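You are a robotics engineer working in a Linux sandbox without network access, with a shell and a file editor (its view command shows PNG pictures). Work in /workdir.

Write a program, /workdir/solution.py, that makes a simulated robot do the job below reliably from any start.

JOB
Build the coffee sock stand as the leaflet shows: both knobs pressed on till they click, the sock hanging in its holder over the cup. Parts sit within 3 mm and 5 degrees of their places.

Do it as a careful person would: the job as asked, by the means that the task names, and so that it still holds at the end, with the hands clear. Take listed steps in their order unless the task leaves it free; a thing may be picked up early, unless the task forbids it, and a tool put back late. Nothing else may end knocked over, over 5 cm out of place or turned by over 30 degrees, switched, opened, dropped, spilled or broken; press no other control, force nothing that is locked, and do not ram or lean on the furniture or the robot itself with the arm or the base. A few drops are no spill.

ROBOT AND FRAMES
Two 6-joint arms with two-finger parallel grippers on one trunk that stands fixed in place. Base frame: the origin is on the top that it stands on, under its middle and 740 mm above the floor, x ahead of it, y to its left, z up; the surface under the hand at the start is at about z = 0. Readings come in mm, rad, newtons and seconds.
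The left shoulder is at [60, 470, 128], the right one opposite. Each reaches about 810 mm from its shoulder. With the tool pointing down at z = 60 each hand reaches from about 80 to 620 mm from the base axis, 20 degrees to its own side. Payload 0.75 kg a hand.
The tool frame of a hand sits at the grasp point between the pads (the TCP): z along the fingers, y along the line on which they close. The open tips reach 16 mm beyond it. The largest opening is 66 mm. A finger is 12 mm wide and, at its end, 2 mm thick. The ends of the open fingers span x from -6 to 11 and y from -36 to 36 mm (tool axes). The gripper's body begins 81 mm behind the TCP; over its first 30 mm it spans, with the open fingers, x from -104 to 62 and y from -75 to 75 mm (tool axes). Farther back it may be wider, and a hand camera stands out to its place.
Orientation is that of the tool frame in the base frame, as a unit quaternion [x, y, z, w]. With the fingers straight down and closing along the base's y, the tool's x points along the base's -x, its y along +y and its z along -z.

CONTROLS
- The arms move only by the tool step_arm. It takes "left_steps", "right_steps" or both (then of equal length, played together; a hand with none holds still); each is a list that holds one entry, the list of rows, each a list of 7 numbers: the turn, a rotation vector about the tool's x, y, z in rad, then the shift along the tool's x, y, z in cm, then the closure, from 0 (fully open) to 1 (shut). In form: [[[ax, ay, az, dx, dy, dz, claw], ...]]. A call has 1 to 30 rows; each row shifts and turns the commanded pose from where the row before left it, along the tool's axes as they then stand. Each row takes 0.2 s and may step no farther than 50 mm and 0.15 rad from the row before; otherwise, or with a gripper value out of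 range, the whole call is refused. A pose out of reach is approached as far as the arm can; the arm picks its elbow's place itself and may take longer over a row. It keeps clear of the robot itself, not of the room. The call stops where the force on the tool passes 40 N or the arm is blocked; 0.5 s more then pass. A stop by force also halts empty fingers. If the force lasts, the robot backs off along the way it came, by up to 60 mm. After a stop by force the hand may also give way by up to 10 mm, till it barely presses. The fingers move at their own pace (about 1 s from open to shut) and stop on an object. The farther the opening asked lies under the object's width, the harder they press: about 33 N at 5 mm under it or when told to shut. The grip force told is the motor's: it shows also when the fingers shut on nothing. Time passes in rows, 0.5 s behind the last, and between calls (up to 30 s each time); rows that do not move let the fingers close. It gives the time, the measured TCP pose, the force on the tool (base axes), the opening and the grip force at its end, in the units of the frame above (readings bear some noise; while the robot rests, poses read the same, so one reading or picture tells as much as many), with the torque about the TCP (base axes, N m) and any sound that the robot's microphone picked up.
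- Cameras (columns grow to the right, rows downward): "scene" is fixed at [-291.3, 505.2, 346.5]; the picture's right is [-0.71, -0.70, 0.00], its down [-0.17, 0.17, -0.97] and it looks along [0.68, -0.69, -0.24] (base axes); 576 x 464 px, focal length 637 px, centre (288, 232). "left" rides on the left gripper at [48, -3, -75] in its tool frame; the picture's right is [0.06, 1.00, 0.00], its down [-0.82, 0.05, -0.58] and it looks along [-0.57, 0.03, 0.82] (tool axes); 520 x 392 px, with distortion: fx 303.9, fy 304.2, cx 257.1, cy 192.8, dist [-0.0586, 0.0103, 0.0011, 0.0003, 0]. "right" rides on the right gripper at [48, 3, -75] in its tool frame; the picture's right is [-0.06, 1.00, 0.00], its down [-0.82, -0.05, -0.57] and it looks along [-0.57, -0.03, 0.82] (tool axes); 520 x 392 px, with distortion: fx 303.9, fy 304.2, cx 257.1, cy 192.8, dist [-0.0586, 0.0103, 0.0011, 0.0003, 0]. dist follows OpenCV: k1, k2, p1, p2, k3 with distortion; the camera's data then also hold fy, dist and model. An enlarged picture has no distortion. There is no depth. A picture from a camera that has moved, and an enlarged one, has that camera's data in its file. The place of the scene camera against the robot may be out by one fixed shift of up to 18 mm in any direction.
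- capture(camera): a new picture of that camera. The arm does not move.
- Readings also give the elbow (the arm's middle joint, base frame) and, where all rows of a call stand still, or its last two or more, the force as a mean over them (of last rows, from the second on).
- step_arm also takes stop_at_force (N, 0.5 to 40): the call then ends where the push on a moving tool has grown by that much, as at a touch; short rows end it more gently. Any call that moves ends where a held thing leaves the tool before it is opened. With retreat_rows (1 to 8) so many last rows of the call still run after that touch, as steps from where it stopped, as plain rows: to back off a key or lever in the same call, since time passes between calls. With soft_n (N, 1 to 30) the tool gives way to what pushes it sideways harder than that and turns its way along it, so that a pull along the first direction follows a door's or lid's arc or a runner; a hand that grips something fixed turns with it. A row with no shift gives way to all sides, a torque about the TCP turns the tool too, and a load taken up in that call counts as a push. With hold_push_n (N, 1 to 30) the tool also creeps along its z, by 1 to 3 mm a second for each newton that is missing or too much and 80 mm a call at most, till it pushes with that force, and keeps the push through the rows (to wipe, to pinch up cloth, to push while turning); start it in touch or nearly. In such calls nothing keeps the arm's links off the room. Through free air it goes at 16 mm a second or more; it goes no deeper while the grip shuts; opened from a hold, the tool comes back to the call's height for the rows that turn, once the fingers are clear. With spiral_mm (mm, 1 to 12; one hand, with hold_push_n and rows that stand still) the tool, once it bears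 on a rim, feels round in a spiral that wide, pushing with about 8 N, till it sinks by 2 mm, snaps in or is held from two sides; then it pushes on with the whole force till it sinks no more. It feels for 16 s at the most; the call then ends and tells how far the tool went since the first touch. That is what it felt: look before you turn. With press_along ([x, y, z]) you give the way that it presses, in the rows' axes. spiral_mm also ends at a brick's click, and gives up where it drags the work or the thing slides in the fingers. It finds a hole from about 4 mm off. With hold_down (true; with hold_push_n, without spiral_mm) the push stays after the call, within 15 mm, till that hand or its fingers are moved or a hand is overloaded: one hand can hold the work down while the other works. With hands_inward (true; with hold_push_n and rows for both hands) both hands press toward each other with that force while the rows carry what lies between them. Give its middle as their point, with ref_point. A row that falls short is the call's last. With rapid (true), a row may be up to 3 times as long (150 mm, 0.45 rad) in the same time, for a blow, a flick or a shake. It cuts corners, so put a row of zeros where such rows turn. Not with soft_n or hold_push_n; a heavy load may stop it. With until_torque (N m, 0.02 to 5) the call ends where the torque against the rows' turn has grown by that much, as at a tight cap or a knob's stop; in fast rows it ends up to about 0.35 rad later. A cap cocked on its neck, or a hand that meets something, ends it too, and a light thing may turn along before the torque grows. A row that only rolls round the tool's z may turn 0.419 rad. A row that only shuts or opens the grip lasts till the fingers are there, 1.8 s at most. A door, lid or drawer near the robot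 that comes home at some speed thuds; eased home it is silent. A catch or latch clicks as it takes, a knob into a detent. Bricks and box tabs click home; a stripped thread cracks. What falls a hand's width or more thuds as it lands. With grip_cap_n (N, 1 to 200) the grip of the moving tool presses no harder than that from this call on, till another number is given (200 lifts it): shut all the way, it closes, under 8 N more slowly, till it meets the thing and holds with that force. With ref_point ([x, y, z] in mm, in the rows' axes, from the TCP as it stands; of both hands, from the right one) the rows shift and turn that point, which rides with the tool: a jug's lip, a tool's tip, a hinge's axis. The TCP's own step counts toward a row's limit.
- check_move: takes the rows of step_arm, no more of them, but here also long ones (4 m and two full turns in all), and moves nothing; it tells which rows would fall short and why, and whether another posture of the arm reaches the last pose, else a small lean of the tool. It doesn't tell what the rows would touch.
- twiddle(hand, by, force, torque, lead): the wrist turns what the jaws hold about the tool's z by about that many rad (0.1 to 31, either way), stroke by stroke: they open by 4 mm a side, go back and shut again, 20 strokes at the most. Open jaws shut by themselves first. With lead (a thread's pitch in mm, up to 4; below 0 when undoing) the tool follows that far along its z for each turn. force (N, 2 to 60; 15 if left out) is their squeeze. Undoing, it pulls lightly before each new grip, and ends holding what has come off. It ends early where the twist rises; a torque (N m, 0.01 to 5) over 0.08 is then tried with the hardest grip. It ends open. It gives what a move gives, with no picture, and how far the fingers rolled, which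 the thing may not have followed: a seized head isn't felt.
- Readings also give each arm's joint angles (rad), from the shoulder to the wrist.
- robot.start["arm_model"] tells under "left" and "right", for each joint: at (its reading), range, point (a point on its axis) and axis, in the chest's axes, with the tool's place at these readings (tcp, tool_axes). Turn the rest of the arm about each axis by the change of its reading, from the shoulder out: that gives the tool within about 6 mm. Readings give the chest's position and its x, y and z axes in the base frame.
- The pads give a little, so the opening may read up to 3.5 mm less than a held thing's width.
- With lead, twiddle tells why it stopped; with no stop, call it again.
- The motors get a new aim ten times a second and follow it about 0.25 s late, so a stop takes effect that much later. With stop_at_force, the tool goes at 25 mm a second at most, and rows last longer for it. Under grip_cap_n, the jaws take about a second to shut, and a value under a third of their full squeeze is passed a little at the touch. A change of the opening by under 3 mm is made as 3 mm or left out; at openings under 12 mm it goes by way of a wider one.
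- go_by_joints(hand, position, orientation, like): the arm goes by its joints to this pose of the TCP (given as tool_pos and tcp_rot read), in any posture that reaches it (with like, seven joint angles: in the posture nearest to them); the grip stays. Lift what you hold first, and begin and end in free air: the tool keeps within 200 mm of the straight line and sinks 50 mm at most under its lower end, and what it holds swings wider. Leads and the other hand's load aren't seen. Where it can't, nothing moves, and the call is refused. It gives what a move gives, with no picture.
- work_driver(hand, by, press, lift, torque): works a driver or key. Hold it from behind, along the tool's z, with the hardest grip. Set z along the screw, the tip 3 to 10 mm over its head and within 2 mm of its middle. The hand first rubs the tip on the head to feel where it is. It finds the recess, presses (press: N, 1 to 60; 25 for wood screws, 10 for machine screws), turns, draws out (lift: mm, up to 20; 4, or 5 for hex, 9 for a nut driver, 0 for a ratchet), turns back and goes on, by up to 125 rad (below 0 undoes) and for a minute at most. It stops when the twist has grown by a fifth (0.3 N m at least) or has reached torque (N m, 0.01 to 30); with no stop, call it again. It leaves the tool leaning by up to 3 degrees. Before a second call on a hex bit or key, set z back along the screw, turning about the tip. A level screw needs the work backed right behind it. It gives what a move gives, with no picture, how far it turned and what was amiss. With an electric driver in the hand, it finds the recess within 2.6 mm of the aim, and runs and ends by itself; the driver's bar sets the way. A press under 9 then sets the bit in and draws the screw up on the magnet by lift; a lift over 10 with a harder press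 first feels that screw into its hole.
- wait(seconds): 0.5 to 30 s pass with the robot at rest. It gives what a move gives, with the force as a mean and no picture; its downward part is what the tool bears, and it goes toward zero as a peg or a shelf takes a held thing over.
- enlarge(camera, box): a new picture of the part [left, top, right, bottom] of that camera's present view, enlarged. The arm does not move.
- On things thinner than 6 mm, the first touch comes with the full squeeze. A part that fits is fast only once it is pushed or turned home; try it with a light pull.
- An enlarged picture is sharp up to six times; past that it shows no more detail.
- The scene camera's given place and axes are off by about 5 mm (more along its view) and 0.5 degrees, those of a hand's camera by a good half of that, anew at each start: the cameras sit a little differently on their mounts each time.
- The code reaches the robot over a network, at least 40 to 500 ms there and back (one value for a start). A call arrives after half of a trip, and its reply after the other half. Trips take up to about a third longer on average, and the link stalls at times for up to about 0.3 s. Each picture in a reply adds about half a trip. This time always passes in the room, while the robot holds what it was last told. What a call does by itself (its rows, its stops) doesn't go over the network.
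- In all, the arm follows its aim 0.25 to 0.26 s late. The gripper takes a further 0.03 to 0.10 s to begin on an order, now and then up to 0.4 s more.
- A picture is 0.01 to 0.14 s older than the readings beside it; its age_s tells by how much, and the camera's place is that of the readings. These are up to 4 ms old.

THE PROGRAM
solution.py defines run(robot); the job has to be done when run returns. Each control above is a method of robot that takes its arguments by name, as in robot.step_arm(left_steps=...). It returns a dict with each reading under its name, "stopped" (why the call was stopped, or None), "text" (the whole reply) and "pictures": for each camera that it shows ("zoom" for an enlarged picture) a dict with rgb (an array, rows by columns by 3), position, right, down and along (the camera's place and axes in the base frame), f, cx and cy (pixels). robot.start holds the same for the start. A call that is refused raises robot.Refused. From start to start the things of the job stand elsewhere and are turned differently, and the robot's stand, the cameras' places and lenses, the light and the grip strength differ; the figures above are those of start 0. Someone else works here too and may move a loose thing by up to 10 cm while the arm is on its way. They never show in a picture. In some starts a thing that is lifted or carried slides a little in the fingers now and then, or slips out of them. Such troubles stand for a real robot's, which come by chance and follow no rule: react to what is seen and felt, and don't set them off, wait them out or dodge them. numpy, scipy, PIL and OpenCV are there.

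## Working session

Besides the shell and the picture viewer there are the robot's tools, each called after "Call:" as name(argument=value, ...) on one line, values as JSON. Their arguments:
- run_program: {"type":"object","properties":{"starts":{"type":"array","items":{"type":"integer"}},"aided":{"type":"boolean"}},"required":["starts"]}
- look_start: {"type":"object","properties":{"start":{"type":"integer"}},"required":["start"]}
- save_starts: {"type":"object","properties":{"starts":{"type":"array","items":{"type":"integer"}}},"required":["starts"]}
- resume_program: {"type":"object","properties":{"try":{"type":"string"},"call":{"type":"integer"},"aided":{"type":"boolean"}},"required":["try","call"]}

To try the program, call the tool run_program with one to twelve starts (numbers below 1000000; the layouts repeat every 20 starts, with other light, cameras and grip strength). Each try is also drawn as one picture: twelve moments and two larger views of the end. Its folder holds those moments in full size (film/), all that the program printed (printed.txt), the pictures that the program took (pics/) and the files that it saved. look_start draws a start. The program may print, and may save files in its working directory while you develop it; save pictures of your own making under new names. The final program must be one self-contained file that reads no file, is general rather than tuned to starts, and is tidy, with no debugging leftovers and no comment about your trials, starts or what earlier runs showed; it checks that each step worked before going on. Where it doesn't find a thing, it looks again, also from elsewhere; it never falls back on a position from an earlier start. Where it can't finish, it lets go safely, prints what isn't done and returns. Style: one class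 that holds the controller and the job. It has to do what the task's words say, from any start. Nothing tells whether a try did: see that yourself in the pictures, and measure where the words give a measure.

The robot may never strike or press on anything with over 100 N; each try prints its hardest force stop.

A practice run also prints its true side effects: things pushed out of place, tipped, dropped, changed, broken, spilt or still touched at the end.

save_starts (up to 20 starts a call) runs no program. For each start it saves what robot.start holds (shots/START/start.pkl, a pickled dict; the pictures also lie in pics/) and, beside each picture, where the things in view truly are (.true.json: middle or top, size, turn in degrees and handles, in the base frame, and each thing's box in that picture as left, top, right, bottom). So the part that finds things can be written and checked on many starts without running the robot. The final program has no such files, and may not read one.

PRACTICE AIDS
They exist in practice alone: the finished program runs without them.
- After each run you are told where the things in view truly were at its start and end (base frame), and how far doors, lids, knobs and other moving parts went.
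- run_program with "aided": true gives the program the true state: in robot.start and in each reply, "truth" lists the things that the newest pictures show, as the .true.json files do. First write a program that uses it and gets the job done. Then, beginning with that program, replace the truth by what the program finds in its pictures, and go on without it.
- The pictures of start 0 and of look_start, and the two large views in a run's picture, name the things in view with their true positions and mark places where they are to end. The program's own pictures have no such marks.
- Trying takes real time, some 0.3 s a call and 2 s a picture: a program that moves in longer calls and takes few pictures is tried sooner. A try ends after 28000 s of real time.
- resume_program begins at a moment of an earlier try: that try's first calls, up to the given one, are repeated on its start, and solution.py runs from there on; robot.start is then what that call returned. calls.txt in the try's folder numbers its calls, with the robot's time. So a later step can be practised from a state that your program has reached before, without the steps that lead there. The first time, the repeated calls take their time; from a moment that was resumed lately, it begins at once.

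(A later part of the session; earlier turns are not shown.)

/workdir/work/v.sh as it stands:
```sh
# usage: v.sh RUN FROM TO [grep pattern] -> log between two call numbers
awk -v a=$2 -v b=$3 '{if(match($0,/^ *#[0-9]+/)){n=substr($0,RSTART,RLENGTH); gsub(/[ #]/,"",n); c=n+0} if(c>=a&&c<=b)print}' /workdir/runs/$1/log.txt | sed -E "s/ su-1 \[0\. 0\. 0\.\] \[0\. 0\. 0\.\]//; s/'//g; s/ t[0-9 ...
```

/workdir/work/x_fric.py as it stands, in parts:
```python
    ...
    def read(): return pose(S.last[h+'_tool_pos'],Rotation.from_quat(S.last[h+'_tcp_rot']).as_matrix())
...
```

```bash
cd /workdir/work; cat > t21.py <<'E'
import glob,re,numpy as np
np.set_printoptions(precision=1,suppress=True,linewidth=200)
pat=re.compile(r'^  #(\d+) t\d+ ([lr]) (\d+) (\w+) \[([^\]]*)\] lag \[([^\]]*)\] F \[([^\]]*)\]')
n=0
for run in sorted(glob.glob('/workdir/runs/027_*')):
    L=open(run+'/log.txt').read().split('\n'); last={}; 
    for i,l in enumerate(L):
        m=pat.match(l)
        if m: last[m[2]]=(m[4],np.array(m[5].split(),float),np.array(m[6].split(),float),int(m[1])); arm=m[2]
        if l.startswith('MISFIT') and i+1<len(L) and (m2:=pat.match(L[i+1])) and m2[4]=='sink' and 'settle' in ' '.join(L[i-4:i]):
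            name=l.split()[1]
            if name not in('knob','post') or int(m2[1])>600: continue
            a=m2[2]; p0,l0=last[a][1:3]; over=float(re.search(r"'over': ([-\d.]+)",l)[1])
            entry=dict(knob=13,post=18,holder=25)[name]; j=i+1; seq=[]
            while (m3:=pat.match(L[j])) and m3[4]=='sink': seq.append((np.array(m3[5].split(),float),np.array(m3[6].split(),float))); j+=1
            out=''; lp=l0; 
            for p,lg in seq:
                h=over-entry-(p0[2]-p[2])
                if h>1.5: out+=' | h%.0f sh%d %s'%(h,lg[1],np.delete(lg-lp,1).astype(int)); lp=lg
            if out: print(run[-3:],m2[1],name[0],'h%.0f'%(over-entry),l0.astype(int),out)
E
python t21.py | sed "s/'//g; s/  */ /g; s/\[ /[/g"
```

```text
113 182 p h10 [0 18 25 -19 14 -13] | h9 sh38 [0 0 4 0 0] | h2 sh37 [-5 -2 0 3 -11] | h2 sh50 [0 0 -9 0 11]
113 225 p h8 [1 -27 4 -21 -7 6] | h8 sh4 [2 0 -4 7 8] | h3 sh4 [0 -2 16 0 -15]
113 263 p h10 [3 3 4 -22 2 13] | h5 sh4 [0 0 6 0 -3]
115 204 p h10 [5 2 4 -11 -5 -3] | h6 sh5 [0 0 0 0 11]
115 548 k h2 [9 -29 -3 -13 -3 -2] | h3 sh0 [-4 0 5 3 2] | h3 sh11 [0 -2 0 6 0]
116 175 p h4 [2 -23 -3 -14 -8 -1] | h5 sh3 [0 3 -2 6 7] | h2 sh7 [0 0 0 3 0]
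116 203 p h5 [2 -25 -6 -9 -1 -4] | h5 sh3 [0 -2 -5 5 7] | h2 sh9 [0 0 0 -1 0]
117 156 p h6 [-4 9 4 2 -6 -1] | h3 sh15 [2 -5 -6 8 2]
117 542 k h4 [1 -22 5 -9 3 -1] | h3 sh7 [0 -3 3 -5 0]
118 223 p h6 [3 -25 -6 -6 -7 7] | h7 sh5 [0 0 -5 4 0] | h6 sh14 [0 0 1 5 0]
118 244 p h10 [2 -28 -2 -7 -5 7] | h10 sh2 [0 -2 -5 4 0] | h6 sh9 [0 -1 1 -7 0] | h4 sh14 [2 0 -1 9 0]
118 275 p h7 [2 -25 -6 -8 1 1] | h5 sh6 [-1 -5 4 4 -2] | h2 sh14 [-2 0 3 -4 -3]
118 327 p h8 [4 -7 -8 -13 7 5] | h4 sh12 [0 0 0 -6 0]
118 343 p h8 [4 -32 1 -16 -3 11] | h5 sh-2 [0 -7 0 8 0] | h4 sh10 [0 -5 2 2 0]
118 361 p h11 [4 -28 -5 -15 -1 11] | h9 sh2 [0 -7 0 10 0] | h8 sh11 [0 0 -4 -3 0]
119 219 p h7 [-1 -30 2 -6 -2 1] | h7 sh-1 [2 0 0 -3 2] | h4 sh5 [0 0 0 -2 0]
119 275 p h5 [2 -23 7 -9 -2 -1] | h4 sh4 [0 0 -5 0 3]
119 482 k h4 [2 -26 6 -7 -11 1] | h3 sh3 [0 -2 -1 5 2]
125 155 p h6 [5 -29 -1 -4 -1 -5] | h6 sh0 [0 0 -2 2 7] | h6 sh11 [-2 0 0 -4 0]
126 140 p h6 [1 -35 7 -6 -6 2] | h4 sh-7 [0 -5 -1 3 0] | h4 sh4 [0 -2 0 -1 0]
126 390 k h2 [7 -29 10 -7 -8 5] | h2 sh-1 [0 -3 0 6 0]
126 503 k h4 [5 -51 26 -9 -24 0] | h6 sh-22 [0 0 0 9 0] | h6 sh-11 [2 0 1 2 0] | h2 sh-5 [0 13 0 -2 0]
129 191 p h5 [5 -1 0 -13 -4 5] | h3 sh13 [0 0 0 4 0]
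130 179 p h8 [10 -20 1 -18 -10 7] | h6 sh6 [-2 -2 -2 9 8]
130 210 p h8 [10 -25 -2 -23 -2 12] | h9 sh4 [-2 0 7 2 -3] | h5 sh9 [0 0 0 0 0]
130 233 p h7 [11 -27 3 -19 -5 15] | h6 sh3 [-2 -2 4 4 -2] | h3 sh9 [0 0 0 1 0]
131 110 p h8 [5 -19 8 -11 -10 4] | h6 sh9 [-3 -5 4 4 -4]
131 128 p h7 [-1 -32 7 -8 -10 7] | h6 sh-4 [0 -4 -2 5 -7] | h5 sh6 [2 -5 -3 4 4]
131 432 k h4 [1 8 -7 -10 -3 0] | h2 sh13 [0 -3 7 11 -2]
```

```bash
cd /workdir/work; W=140 sh v.sh 027_start129 372 412; cat mont.py; for r in 114 115 131 125; do grep -E "^#[0-9]+ [LR] holder" ../runs/027_start$r/log.txt | awk '{printf "%s%s%s%s ",$1,$2,($4=="ok"?"":"!"),$5}' | cut -c1-420; echo; done
```

```text
#372 R holder ok s0.85 n322 sl8 su2 [0.2 -0.1 -0.2] [-0.3 1.1 -1.7] -> (308.8 -315.7 19.3) y100.8 t0.2 T(306 -313 26 -80 0)
 #373 r 4 glide [276.8 -336.9 62.2] lag [-4 16 13 -5 -4 2] F [0 0 5] w 34.0 
#374 R holder ok s0.86 n319 sl4 su1 [0.1 -0.4 -0.1] [1. 0.3 -0.2] -> (308.9 -315.6 19.3) y100.8 t0.3 T(306 -313 26 -80 0)
 #375 r 3 settle [275.9 -342.3 55.1] lag [-2 11 15 -4 -8 -3] F [0 1 3] w 34.0 
 #376 r 5 glide [278.7 -345.6 35.6] lag [-1 13 9 -5 -3 4] F [0 1 4] w 34.0 
 #377 r 3 settle [279.2 -344.9 33.4] lag [-1 9 9 -7 -3 5] F [0 1 5] w 34.0 
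 #378 r 7 set_width [279.2 -344.9 33.4] lag [-1 9 9 -7 -3 5] F [-1 0 3] w 14.5 
 #379 r 3 relax [280.1 -344.5 33.4] lag [1 9 5 -3 2 4] F [0 1 5] w 14.5 
 #380 r 5 glide [279.8 -343.7 61.5] lag [3 -19 -2 -5 8 4] F [1 0 -6] w 14.5 
#381 R holder ok s0.71 n174 sl8 su1 [0.3 1.1 0.3] [-1.4 1.1 -0.2] -> (307.7 -313.4 46.6) y101.2 t1.3 T(306 -312 54 -79 0)
 #383 r 29 travel [263.6 -94.6 271.7] lag [-2 9 -2 2 -9 1] F [-4 -8 -5] w 14.5 
#384 R holder ok s0.87 n214 sl3 su3 [1. 0.3 0.2] [0.6 0.3 -0.2] -> (231.9 -68.4 257.1) y-164.7 t0.5 T(230 -65 262 15 1)
 #385 l 7 set_width [218. 311.3 331.9] lag [-3 9 -19 0 9 -2] F [0 0 -3] w 65.7 
 #387 l 10 travel [177.4 114.2 301.8] lag [11 20 -3 -21 -4 18] F [0 1 2] w 65.7 
#388 L post ok s0.84 n197 sl10 su4 [3. 1.6 0.1] [1.7 -1.7 -6.5] -> (307.8 -46.7 28.4) y-59.9 t0.8 T(307 -45 121 -150 0)
#388 L post ok s0.86 n178 sl7 su2 [-1.5 -0.2 -0. ] [1.2 0.7 4.3] -> (163.4 -86.6 28.5) y-59.5 t0.3 T(162 -84 121 -153 0)
#389 R post ok s0.47 n22 sl10 su7 [1.2 1.6 -0.1] [0.4 0.1 -0.2] -> (307.3 -46.2 28.2) y-60.6 t1.8 T(307 -45 121 -150 0)
 #390 r 4 glide [270.7 -95.5 256.3] lag [0 10 9 -1 -3 4] F [0 2 4] w 14.5 
#391 R holder ok s0.89 n240 sl3 su1 [0.8 0.1 0.2] [0.2 0.3 -0.3] -> (239.0 -69.4 241.5) y-164.3 t0.7 T(238 -66 248 15 1)
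#392 L post ok s0.85 n201 sl4 su2 [1.2 0.6 0. ] [2.6 -3.2 -4.3] -> (307.3 -46.2 28.2) y-60.2 t1.9 T(307 -45 121 -150 0)
#392 L post ok s0.87 n186 sl4 su1 [-1.3 -0.2 -0.1] [0.3 1.5 3.1] -> (164.1 -87.3 29.3) y-59.5 t0.4 T(162 -84 121 -153 0)
#392 L holder ok s0.66 n242 sl5 su4 [0. -1. 0.5] [-0.3 -2.2 0.1] -> (238.9 -69.8 241.9) y-164.3 t0.8 T(238 -66 248 15 1)
 #394 l 21 travel [341.3 38.1 271. ] lag [1 -20 -11 -2 5 2] F [11 -10 6] w 65.7 
#395 L post ok s0.76 n129 sl9 su8 [-2.4 -0.4 0.2] [1.3 -2.4 4.4] -> (307.4 -46.3 28.2) y-59.2 t1.0 T(307 -45 121 -150 0)
#395 L post ok s0.86 n223 sl6 su7 [-0.1 0.9 -0. ] [1.7 -0.7 0.1] -> (163.7 -87.0 28.6) y-59.1 t0.3 T(162 -84 121 -153 0)
#395 L holder FAIL s0.48 n114 sl4 su38 [2.1 -0.5 -1.4] [0.5 3.9 -0.1] -> (238.7 -70.0 240.7) y-164.1 t0.7 T(238 -67 248 15 1)
#395 L holder ok s0.49 n115 sl6 su6 [2.1 -0.5 -1.4] [0.6 4. -0.1] -> (238.7 -67.1 240.4) y-165.6 t2.7 T(238 -67 248 15 1)
 #396 r 3 settle [268.1 -96.7 247.9] lag [0 5 9 5 -4 -2] F [1 2 3] w 14.5 
 #397 r 2 settle [268.1 -96.6 246.4] lag [0 5 4 7 1 -6] F [1 3 3] w 14.5 
 #398 r 2 settle [267.1 -96.5 246.3] lag [0 5 4 5 -1 1] F [-3 -4 -2] w 14.5 
 #399 r 2 settle [266.6 -96.7 246.2] lag [-1 5 4 3 -3 1] F [-2 -3 -2] w 14.5 
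 #400 r 2 settle [266.7 -96.5 245.3] lag [-3 3 4 3 -6 -8] F [-4 -5 -3] w 14.5 
 #401 r 2 settle [268.2 -97.4 245.3] lag [-1 3 4 3 -9 -5] F [-4 -6 -5] w 14.5 
 #402 r 2 settle [268.8 -96.2 245.6] lag [-1 3 4 7 -5 -5] F [-2 -2 0] w 14.5 
 #403 r 2 settle [267.9 -96.8 245.4] lag [-1 3 4 8 -1 -5] F [-2 -3 -3] w 14.5 
#404 L holder FAIL s0.37 n135 sl5 -> (235.4 -69.3 230.4) y-164.6 t1.5 T(234 -68 238 16 1)
#404 L holder FAIL s0.37 n134 sl6 -> (235.4 -69.3 230.4) y-164.6 t1.5 T(234 -68 238 16 1)
#404 L holder FAIL s0.37 n136 sl20 -> (235.4 -69.3 230.4) y-164.6 t1.5 T(234 -68 238 16 1)
MISFIT holder {beside: 0.9, over: 27.1, lean: 1.5, spin: 0.1} [-144.7 -40.8 26.9 144.4 39.1 27.1]
 #405 r 4 sink [268. -95.8 242. ] lag [-1 9 4 6 -1 -6] F [-2 -4 -1] w 14.4 
 #406 r 4 sink [267.4 -93.9 236.8] lag [-1 11 4 -1 -1 -1] F [-1 0 3] w 14.5 
 #407 r 4 sink [267.7 -93.4 236. ] lag [-1 14 4 -1 1 -3] F [0 0 4] w 14.5 
#408 L holder FAIL s0.39 n147 sl5 -> (235.0 -66.2 221.2) y-164.5 t1.4 T(234 -65 230 16 5)
#408 L holder FAIL s0.39 n148 sl7 -> (235.0 -66.2 221.2) y-164.5 t1.4 T(234 -65 230 16 5)
#408 L holder FAIL s0.34 n148 sl20 -> (235.0 -66.2 221.2) y-164.5 t1.4 T(234 -65 230 16 5)
MISFIT holder {beside: 2.3, over: 19.2, lean: 1.4, spin: 0.1} [-145.1 -37.9 19.2 143.9 42.3 16.4]
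MISFIT holder {beside: 2.3, over: 19.2, lean: 1.4, spin: 0.1} [-145.1 -37.9 19.2 143.9 42.3 16.4]
 #409 r 5 glide [270.4 -94.6 229.6] lag [4 9 13 0 3 0] F [4 6 16] w 15.1 
MISFIT holder {beside: 3.3, over: 12.2, lean: 1.8, spin: 0.3} [-141.7 -38.2 8.4 147.6 41. 12.2]
 #410 r 4 sink [270.4 -94.1 227.9] lag [2 37 13 3 3 -6] F [0 -2 16] w 14.8 
 #411 r 4 sink [271.6 -92.7 218.8] lag [2 30 13 5 2 -2] F [-2 -5 11] w 12.8 
 #412 r 4 sink [271.8 -92.5 217.5] lag [2 35 13 5 2 -7] F [-3 -6 12] w 12.7 
import pickle, json, numpy as np, cv2
for cam in ['scene','left','right']:
  for part in range(2):
    ims=[]
    for s in range(part*10,part*10+10):
        d=pickle.load(open(f'shots/{s}/start.pkl','rb'))
        im=d[cam]['rgb'][:,:,::-1].copy() if cam in d else d['pictures'][cam]['rgb'][:,:,::-1].copy()
        im=cv2.resize(im,(576,464)) if cam=='scene' else cv2.resize(im,(520,392))
        cv2.putText(im,str(s),(5,25),0,0.9,(0,255,255),2)
        ims.append(im)
    ims+= [np.zeros_like(ims[0])]*2
    cv2.imwrite(f'work/m_{cam}{part}.png',np.vstack([np.hstack(ims[i*3:i*3+3]) for i in range(4)]))
for s in range(20):
    d=pickle.load(open(f'shots/{s}/start.pkl','rb'))
    th={}
    for cam in ['scene','left','right']:
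        for t in json.load(open(f'shots/{s}/pics/000_{cam}.true.json'))['things']:
            th[(t['name'],tuple(t['centre']))]=t
    sc=d['scene'] if 'scene' in d else d['pictures']['scene']
    print(s,'L',d['left_tool_pos'],'R',d['right_tool_pos'],'cam',sc['position'],sc['f'],sc['rgb'].shape, 'chest',d['chest position'], d['arm_model']['left']['point'][1], (d['left'] if 'left' in d else d['pictures']['left'])['f'])
    for k,t in sorted(th.items()):
        print('    ',t['name'],t['centre'],t['size'],t['yaw'],t['foot_top_z'],t.get('handles',''))
#32Rs0.79 #385Rs0.93 #390Rs0.83 #392Rs0.84 #399R!s0.41 #399R!s0.41 #399R!s0.42 #400R!s0.43 #400R!s0.43 #400R!s0.43 #403R!s0.38 #403R!s0.38 #403R!s0.40 #404R!s0.42 #404R!s0.42 #404R!s0.28 #411Rs0.88 #412Ls0.68 #415Ls0.66 #426Ls0.58 #428Ls0.61 #432Ls0.57 #437Ls0.60 #441Ls0.49 #445Ls0.53 #450Ls0.55 #479Rs0.85 #480Ls0.86 #482Ls0.84 #483Rs0.82 #486Rs0.90 #527Rs0.94 #572Rs0.86 #573Ls0.99 #575Ls0.90 #576Rs0.82 #579Rs0.89 #5

#11Ls0.72 #266Rs0.92 #270Rs0.87 #272Rs0.84 #279Rs0.90 #282Rs0.89 #289Rs0.88 #290Ls0.70 #294Ls0.53 #305Ls0.55 #310Ls0.52 #313Ls0.48 #318Ls0.52 #323Ls0.54 #351Rs0.81 #352Ls0.91 #354Ls0.82 #355Rs0.78 #358Rs0.89 #395Rs0.88 #424Rs0.90 #430Ls0.76 #440Rs0.93 #445Ls0.79 #471Rs0.90 #476Ls0.72 #486Rs0.92 #491Ls0.77 #534Rs0.84 #535Ls0.97 #537Ls0.93 #538Rs0.83 #541Rs0.82 #556Rs0.87 #607Ls0.80 #608Rs0.87 #610R!s0.74 #610R!s0.74 #

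#26Rs0.65 #318Rs0.87 #322Rs0.80 #324Rs0.81 #331Rs0.92 #334Rs0.80 #341Rs0.86 #342Ls0.71 #346Ls0.49 #357Ls0.48 #359Ls0.46 #363Ls0.49 #369L!s0.45 #369L!s0.46 #369L!s0.41 #374L!s0.37 #374L!s0.38 #374L!s0.39 #382Rs0.76 #385Rs0.84 #390Ls0.80 #416Rs0.80 #417Ls0.90 #419Ls0.84 #420Rs0.79 #423Rs0.88 #439Rs0.88 #486Rs0.83 #487Ls0.92 #489Ls0.82 #490Rs0.83 #493Rs0.90 #545Rs0.92 #588Ls0.81 #589Rs0.80 #591R!s0.83 #591R!s0.83 #591R!

#11Ls0.89 #382Rs0.92 #386Rs0.93 #388Rs0.91 #395Rs0.79 #399Rs0.74 #406Rs0.78 #407Ls0.65 #410Ls0.46 #413Ls0.56 #424Ls0.58 #427Ls0.56 #432Ls0.61 #436L!s0.61 #436Ls0.61 #441Ls0.60 #469Rs0.85 #470Ls0.95 #472Ls0.92 #473Rs0.86 #476Rs0.78 #492Rs0.73 #539Rs0.87 #540Ls0.95 #542Ls0.92 #543Rs0.86 #546Rs0.83 #555Rs0.77 #601Ls0.83 #602Rs0.91 #604Rs0.81 #605Ls0.79 #615Ls0.62 #637Rs0.73 #642Ls0.90 
```

```bash
cd /workdir/work; cat > mg.py <<'E'
"""python mg.py cols path... -> g.png"""
import sys,cv2,numpy as np,glob
c=int(sys.argv[1]); ims=[]
for p in sys.argv[2:]:
    f=glob.glob('/workdir/runs/'+p+'*'); im=cv2.imread(f[0]); im=cv2.resize(im,(520,392)); cv2.putText(im,p[-22:],(4,14),0,0.45,(0,255,255),1); ims.append(im)
while len(ims)%c: ims.append(ims[0]*0)
cv2.imwrite('g.png',np.vstack([np.hstack(ims[i:i+c]) for i in range(0,len(ims),c)]))
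E
python mg.py 3 027_start129/m392_l_holder 027_start129/m395_l_holder 027_start129/m404_l_holder 027_start131/m342_l_holder 027_start131/m357_l_holder 027_start115/m310_l_holder
```

```text
(no output)
```

View /workdir/work/g.png

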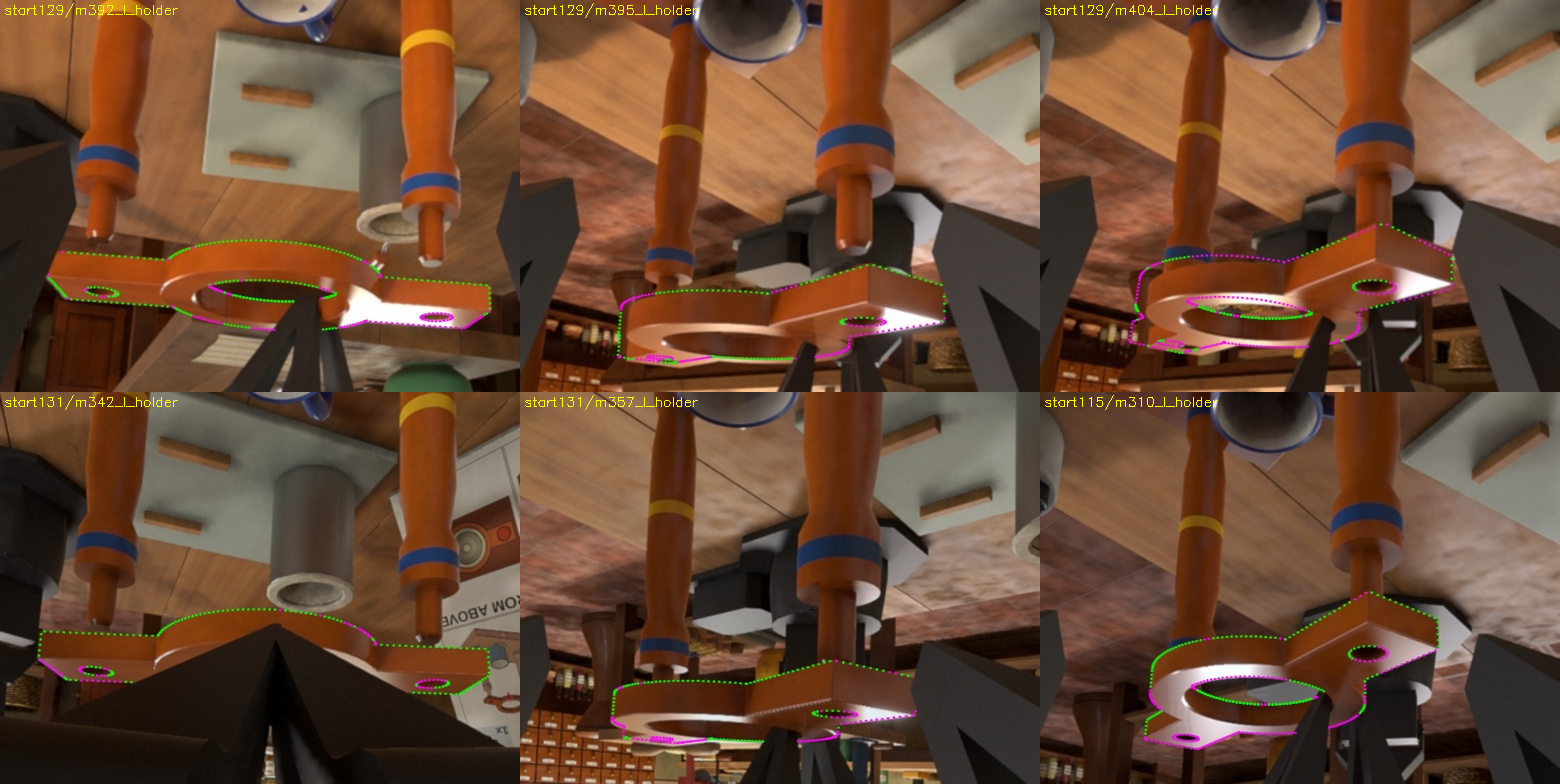

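```bash
cd /workdir/work; python mg.py 3 027_start126/m471_l_knob 027_start126/m475_l_knob 027_start126/m482_l_knob 027_start126/m483_r_knob 027_start126/m502_r_knob 027_start126/m520_r_knob
```

```text
(no output)
```

View /workdir/work/g.png

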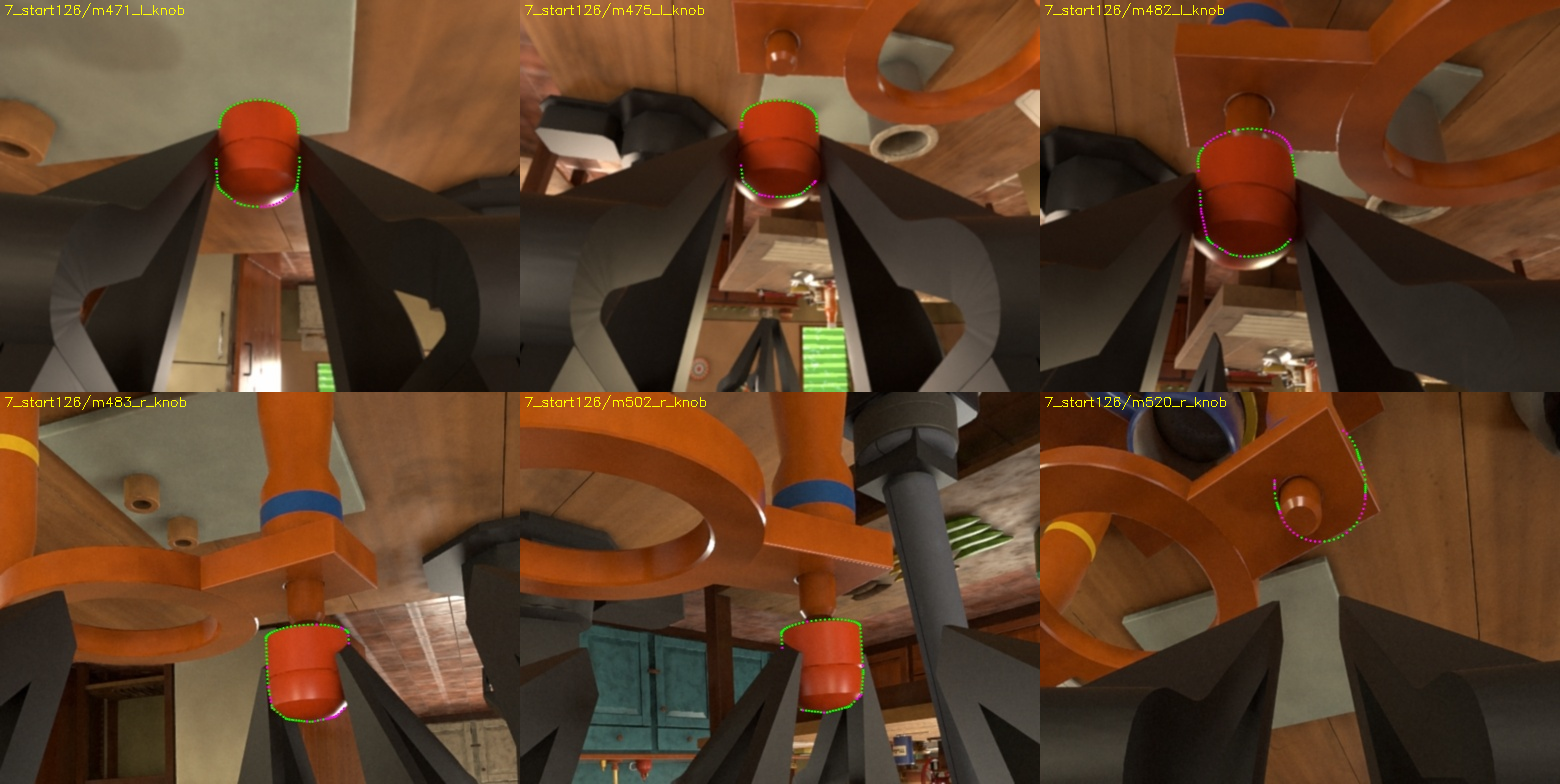

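```bash
cd /workdir/work; cat > t22.py <<'E'
import glob,re,numpy as np,collections
pat=re.compile(r'^#(\d+) ([LR]) (\w+)( board)? (ok|FAIL) s([\d.]+) n(\d+) sl(\d+) su(-?\d+)')
first=collections.defaultdict(list); later=collections.defaultdict(list); fails=collections.defaultdict(list)
for run in sorted(glob.glob('/workdir/runs/027_*')):
    prev=None
    for l in open(run+'/log.txt'):
        m=pat.match(l)
        if not m: continue
        if run[-3:] in('126',) and int(m[1])>508 or run[-3:]=='129' and int(m[1])>410: continue
        key=(m[1],m[2],m[3])
        if m[5]=='ok':
            if prev and prev[0]==key and prev[1]=='FAIL': later[m[3]].append('%s/%s:%s'%(run[-3:],m[1],m[6][1:]))
            else: first[m[3]].append(float(m[6]))
        elif not(prev and prev[0]==key) and int(m[9])>25 and float(m[6])>0.6: fails[m[3]].append('%s/%s:%s/%s'%(run[-3:],m[1],m[6][1:],m[9]))
        prev=(key,m[5])
for k in first: print(k,len(first[k]),np.percentile(first[k],[0,2,10,50]).round(2),'\n   later',' '.join(later[k][:40]),'\n   surprising',len(fails[k]),' '.join(fails[k][:12]))
E
python t22.py
```

```text
fingers 72 [0.79 0.82 0.91 0.97] 
   later  
   surprising 0 
base 477 [0.46 0.54 0.64 0.82] 
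   later 115/636:.60 118/801:.63 119/321:.58 125/249:.57 125/277:.71 125/328:.64 125/365:.57 125/632:.60 131/243:.58 
   surprising 3 125/277:.73/31 125/328:.64/30 125/632:.62/34
post 768 [0.47 0.6  0.74 0.86] 
   later 113/198:.71 118/125:.71 119/229:.87 119/360:.67 
   surprising 3 113/198:.70/27 118/125:.87/90 119/229:.86/27
cup 279 [0.5  0.63 0.69 0.76] 
   later 114/310:.76 114/317:.78 114/354:.84 114/359:.82 117/301:.61 117/312:.50 131/294:.75 
   surprising 6 114/310:.76/27 114/317:.78/111 114/354:.84/36 114/359:.82/36 117/301:.61/39 131/294:.75/27
knob 448 [0.57 0.62 0.74 0.88] 
   later 113/421:.80 113/428:.80 113/500:.69 113/506:.64 113/507:.90 113/510:.91 125/562:.89 126/482:.56 
   surprising 9 113/421:.65/89 113/428:.80/55 113/500:.62/33 113/507:.88/94 113/510:.91/34 115/19:.66/37 115/21:.66/57 117/556:.98/63 125/562:.87/37
holder 453 [0.46 0.51 0.58 0.82] 
   later 113/391:.55 116/315:.60 117/367:.77 117/386:.60 119/410:.61 125/436:.61 126/274:.86 129/395:.49 
   surprising 4 117/367:.78/36 119/410:.62/88 125/436:.61/57 126/274:.86/34
sock 116 [0.53 0.58 0.67 0.81] 
   later 131/584:.85 
   surprising 1 131/584:.86/65
```

```bash
cd /workdir/work; cat x_e1.py; W=130 sh v.sh 027_start116 364 392; echo; W=130 sh v.sh 027_start114 524 545
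```

```text
def run(robot):
    s=load(robot); knob,seat=s.steps[5]
    zone=s.zone(knob,seat,[knob.pose]); s.take_view(s.left,zone,[knob,*seat.on],190,12,0,35)
    s.watch(s.left,[*seat.on,knob],around(zone,10))
    s.park=lambda a: None; s.arms0=s.arms
    old=s.sink; cnt=[0]
    def pic():
        cnt[0]+=1; p=s.picture(s.left,around(zone,15)); v=make_view(p,s.tool(s.left)@s.left.mount); im=np.ascontiguousarray(p['rgb'][:,:,::-1])
        for sh,f in ((fingers(s.right.width),s.tool(s.right)),(KNOB,knob.pose)):
            for q in visible_edges(v,sh,f,[],4.0).pixels: cv2.circle(im,tuple(q.astype(int)),1,(0,255,0),-1)
        cv2.imwrite('x%d.png'%cnt[0],im); P('PIC',cnt[0],fmt(s.tool(s.right)),fmt(knob.pose))
    def sink(*a): pic(); old(*a); pic()
    s.sink=sink; rel=s.relax
    def relax(a): pic(); rel(a)
    s.relax=relax; s.inspect=lambda *a: False
    try: s.press_home(knob,seat)
    except RuntimeError as e: print(e)
 #364 l 3 relax [310.5 -29.1 246.4] lag [-1 9 -3 -3 3 1] F [-2 6 -1] w 24.1 
 #365 l 7 set_width [311.6 -28.8 245.3] lag [-3 7 -3 -3 3 1] F [-3 4 -2] w 44.4 
 #366 l 7 glide [296.4 -7.2 287.4] lag [-4 -33 2 -1 -6 3] F [0 0 -5] w 44.4 
#367 R post ok s0.93 n108 sl4 su1 [0. 0.3 0. ] [-0.1 -1.3 0.7] -> (312.4 -31.7 29.1) y-57.8 t0.3 T(311 -34 121 -149 0)
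#367 R holder ok s0.86 n205 sl3 su3 [0.6 -0.1 -0.7] [-1.7 2.9 -1.6] -> (241.4 -56.2 204.8) y-162.0 t0.4 T(240 -57 211 18 0)
#368 R knob ok s0.85 n84 sl8 su1 [-0.3 -0.5 -0. ] [-1.1 3. -2.2] -> (312.0 -32.3 218.4) y-86.8 t0.2 T(311 -33 232 41 0)
MISFIT knob {beside: 0.2, over: 2.2, lean: 0.2, spin: 0.0} [0.2 0.1 2.2]
 #370 l 15 travel [219.1 309.6 332.6] lag [2 -3 4 -5 5 0] F [3 -4 4] w 44.4 
 #372 r 21 travel [306.8 -38.4 281.9] lag [-1 -21 -1 10 -1 -8] F [5 8 3] w 66.1 
 #373 r 7 set_width [306.3 -38. 282.2] lag [-1 -19 -4 6 4 1] F [6 10 4] w 13.3 
#374 R knob ok s0.93 n94 sl7 su0 [-0.3 0.1 -0. ] [-0.4 1.3 -0.2] -> (311.8 -31.9 218.2) y-86.7 t0.2 T(311 -33 232 41 0)
 #375 r 3 glide [306.9 -39.3 268.5] lag [-5 -21 3 11 -3 -3] F [4 8 4] w 13.3 
 #376 r 2 settle [305.4 -41.9 263.3] lag [-5 -16 -6 3 2 4] F [4 9 4] w 13.3 
 #377 r 2 settle [307.3 -42.9 263.3] lag [-3 -16 -6 7 -5 -3] F [1 2 -2] w 13.3 
 #378 r 2 settle [306.2 -40.2 264.6] lag [-3 -16 -6 9 0 -4] F [0 3 0] w 13.3 
 #379 r 2 settle [305.8 -40.8 264.1] lag [-3 -16 -6 -1 6 8] F [3 5 1] w 13.3 
 #380 r 4 sink [307.5 -41.8 262.9] lag [-3 12 -6 11 4 -9] F [-3 -2 -1] w 13.3 
 #381 r 4 sink [308. -41. 259.4] lag [-3 17 -6 11 4 -9] F [-2 -4 2] w 13.3 
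 #382 r 4 sink [308.5 -40.1 254.8] lag [-3 17 -6 11 3 -9] F [-3 -4 1] w 13.3 
 #383 r 3 press [308.3 -40.4 247.6] lag [-3 13 2 11 4 -8] F [-1 0 1] w 13.3 
 #384 r 3 press [307.8 -41.2 241.9] lag [-3 10 6 11 1 -8] F [0 0 2] w 13.3 
 #385 r 3 press [306.9 -42.9 236.7] lag [-3 16 -1 11 6 -8] F [1 1 3] w 13.3 
 #386 r 3 press [305.3 -42.4 236.3] lag [-3 26 1 2 6 -6] F [-4 -6 4] w 13.3 
 #387 r 3 press [306. -42.2 235.8] lag [-5 37 -2 4 16 -7] F [-2 -4 10] w 13.3 
 #388 r 3 press [306.9 -42.7 236.3] lag [-5 45 4 5 13 -8] F [-4 -5 12] w 13.3 
 #389 r 3 press [307. -42.6 235.6] lag [-5 54 5 6 17 -8] F [-4 -7 16] w 13.3 
 #390 r 3 press [306.7 -43. 235.6] lag [-5 62 11 6 13 -8] F [-5 -8 17] w 13.6 
 #391 r 3 press [307.6 -42.4 236. ] lag [-3 71 14 3 18 -9] F [-5 -8 21] w 13.6 
 #392 r 3 press [307.2 -43.6 235.9] lag [-3 83 14 5 20 -11] F [-4 -7 26] w 13.6 

 #524 l 3 relax [307.8 -79.6 240.7] lag [-1 3 5 3 -3 -4] F [-3 6 0] w 24.8 
 #525 l 7 set_width [307.9 -79.8 239.5] lag [-1 1 5 3 -3 -4] F [-1 3 0] w 44.0 
 #526 l 7 glide [297.5 -44.7 273.9] lag [0 -32 9 1 6 -6] F [4 -10 3] w 44.0 
#527 R post ok s0.95 n104 sl4 su2 [0.9 0.2 -0.1] [1. -0.4 2.2] -> (306.2 -83.7 28.5) y-73.1 t0.8 T(306 -78 121 -157 0)
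#527 R holder ok s0.94 n223 sl3 su2 [0.1 -0. -0.4] [-0.7 0.7 -0. ] -> (237.6 -108.8 204.8) y-161.2 t0.7 T(235 -102 211 19 0)
#528 R knob ok s0.87 n92 sl8 su0 [0.2 0.5 -0. ] [-0.6 1.6 -1.6] -> (308.5 -84.8 218.0) y-131.2 t0.2 T(306 -78 232 135 0)
MISFIT knob {beside: 0.1, over: 2.5, lean: 0.2, spin: 0.0} [0.1 -0. 2.5]
 #530 l 16 travel [221.7 312.7 331.3] lag [-17 -8 2 12 12 -17] F [3 -4 5] w 44.0 
 #532 r 18 travel [305.8 -88.2 289.1] lag [4 13 -13 -2 -3 8] F [-5 -8 -6] w 66.0 
 #533 r 7 set_width [305.9 -86.6 290.2] lag [1 10 -6 1 -3 5] F [-2 -4 -3] w 12.8 
#534 R knob ok s0.92 n88 sl7 su0 [0.3 0.3 -0. ] [0.6 0.4 0.4] -> (308.5 -84.8 218.1) y-131.2 t0.3 T(306 -78 232 135 0)
 #535 r 4 glide [306.2 -85.7 262.7] lag [-6 -21 2 4 0 -4] F [6 9 5] w 12.8 
 #536 r 2 settle [306.1 -89.3 261.2] lag [-4 -20 -2 2 6 -2] F [4 6 3] w 12.8 
 #537 r 4 sink [306.1 -90.9 260.9] lag [-2 7 -2 2 -1 1] F [-3 -4 -2] w 12.8 
 #538 r 4 sink [306.2 -90.5 261. ] lag [-2 16 -2 1 1 1] F [-1 -4 1] w 12.8 
 #539 r 4 sink [306.3 -90.4 260.6] lag [-2 24 -2 1 1 1] F [-3 -5 3] w 12.8 
 #540 r 3 press [306.6 -90.3 260.2] lag [-2 28 6 1 4 1] F [-3 -3 8] w 12.8 
 #541 r 3 press [306. -90.8 260.1] lag [-2 33 11 0 3 2] F [0 1 13] w 12.8 
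 #542 r 3 press [305.9 -90.9 258.5] lag [-2 38 11 0 7 2] F [1 3 19] w 12.8 [(heard, snap)] 
 #543 r 3 relax [305.5 -90.9 259.4] lag [-2 11 5 -2 3 2] F [1 4 12] w 12.8 
 #544 r 5 glide [305.7 -93.4 288.4] lag [0 18 -17 1 6 -3] F [-5 -8 -7] w 12.8 
```

```bash
cd /workdir/work; ls ../runs/028_start116 | head -30; W=130 sh v.sh 028_start116 0 999; python mg.py 3 028_start116/x1 028_start116/x2 028_start116/x3
```

```text
calls.txt
film
film.png
log.txt
m412_l_holder.jpg
m412_l_knob.jpg
m412_l_post.jpg
m416_r_knob.jpg
pics
printed.txt
solution.py
x1.png
x2.png
x3.png
 #411 l 19 travel [284. 52.1 237.8] lag [-8 9 7 -5 -12 3] F [0 1 3] w 66.1 
#412 L post ok s0.94 n136 sl9 su1 [-0.2 0.2 0. ] [-0.6 1.9 0. ] -> (312.5 -31.8 29.1) y-57.5 t0.3 T(311 -33 121 -151 0)
#412 L holder FAIL s0.56 n109 sl4 su31 [-0.6 -1. 2.7] [5.1 -8.7 -3.2] -> (241.1 -56.1 204.8) y-162.0 t0.5 T(240 -57 211 18 0)
#412 L holder FAIL s0.56 n116 sl6 su25 [-0.8 -1.3 4. ] [6.5 -11.7 -3.7] -> (241.1 -56.1 204.8) y-162.0 t0.5 T(240 -57 211 18 0)
#412 L holder ok s0.62 n121 sl20 su10 [-0.7 -1.5 5. ] [6.4 -10.8 -3.6] -> (245.8 -60.7 203.1) y-157.5 t1.5 T(240 -57 211 18 0)
#412 L knob ok s0.85 n85 sl4 su3 [-0.2 0.9 -0. ] [0.6 -0.8 0.3] -> (311.9 -32.5 218.6) y-87.0 t0.6 T(311 -33 232 40 0)
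 #414 r 13 travel [305.6 -41. 284.1] lag [-4 14 -15 12 3 -10] F [-3 -8 -4] w 65.8 
 #415 r 7 set_width [305.7 -39.5 284.2] lag [-4 10 -10 8 3 -7] F [-2 -6 -4] w 13.6 
#416 R knob ok s0.91 n91 sl6 su1 [-0.4 0.3 -0. ] [0.5 1.8 -0.8] -> (311.9 -32.4 218.6) y-87.0 t0.6 T(311 -33 232 40 0)
 #417 r 3 glide [308.4 -40.3 265. ] lag [-3 -14 1 5 2 -3] F [4 6 3] w 13.6 
 #418 r 2 settle [306.4 -41.4 263.7] lag [-3 -14 1 4 8 2] F [1 3 1] w 13.6 
PIC 1 (306.4 -41.4 263.7) y-119.7 t146.0 (311.9 -32.4 218.6) y-87.0 t0.6
 #420 r 4 sink [306.2 -42. 260.3] lag [-3 12 -1 5 3 -3] F [-2 -3 0] w 13.6 
 #421 r 4 sink [306.4 -41.6 258.9] lag [-3 20 -1 5 3 -5] F [-2 -2 2] w 13.6 
PIC 2 (306.4 -41.6 258.9) y-120.1 t146.8 (311.9 -32.4 218.6) y-87.0 t0.6
 #423 r 3 press [306.1 -42.1 257.3] lag [-3 25 6 4 9 -3] F [0 -1 7] w 14.0 
 #424 r 3 press [306.1 -42.2 245.2] lag [-3 11 10 3 3 -3] F [0 2 3] w 13.6 
 #425 r 3 press [305.5 -43.7 238.8] lag [-3 11 8 5 3 -2] F [0 1 2] w 13.6 
 #426 r 3 press [305.1 -44.5 236.1] lag [-3 19 4 4 9 -2] F [-1 0 4] w 13.6 
 #427 r 3 press [305.3 -46. 235.4] lag [0 33 0 3 13 -1] F [-1 -2 10] w 13.6 
 #428 r 3 press [304.8 -44.8 235.6] lag [0 42 3 1 14 0] F [-4 -7 11] w 13.6 
 #429 r 3 press [305.2 -44.1 236.3] lag [0 49 11 0 11 -3] F [-3 -6 14] w 13.6 
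 #430 r 3 press [305.1 -44.4 236.2] lag [1 59 11 0 16 -3] F [-5 -7 18] w 13.6 
 #431 r 3 press [304.5 -45.2 235. ] lag [1 68 12 -1 14 -4] F [-4 -8 20] w 13.6 
 #432 r 3 press [304.4 -44.9 235.4] lag [-1 79 14 2 14 -7] F [-6 -11 21] w 13.6 
 #433 r 3 press [304.4 -45.1 235.7] lag [-1 91 13 3 17 -9] F [-6 -12 26] w 13.6 
PIC 3 (304.4 -45.1 235.7) y-120.4 t154.0 (311.9 -32.4 218.6) y-87.0 t0.6
 #435 r 3 relax [304.7 -44.6 235.5] lag [-1 7 7 3 3 -2] F [2 5 10] w 13.6 
 #436 r 5 glide [303.8 -46.5 265. ] lag [-2 13 -13 6 5 -2] F [-3 -8 -4] w 13.6 
```

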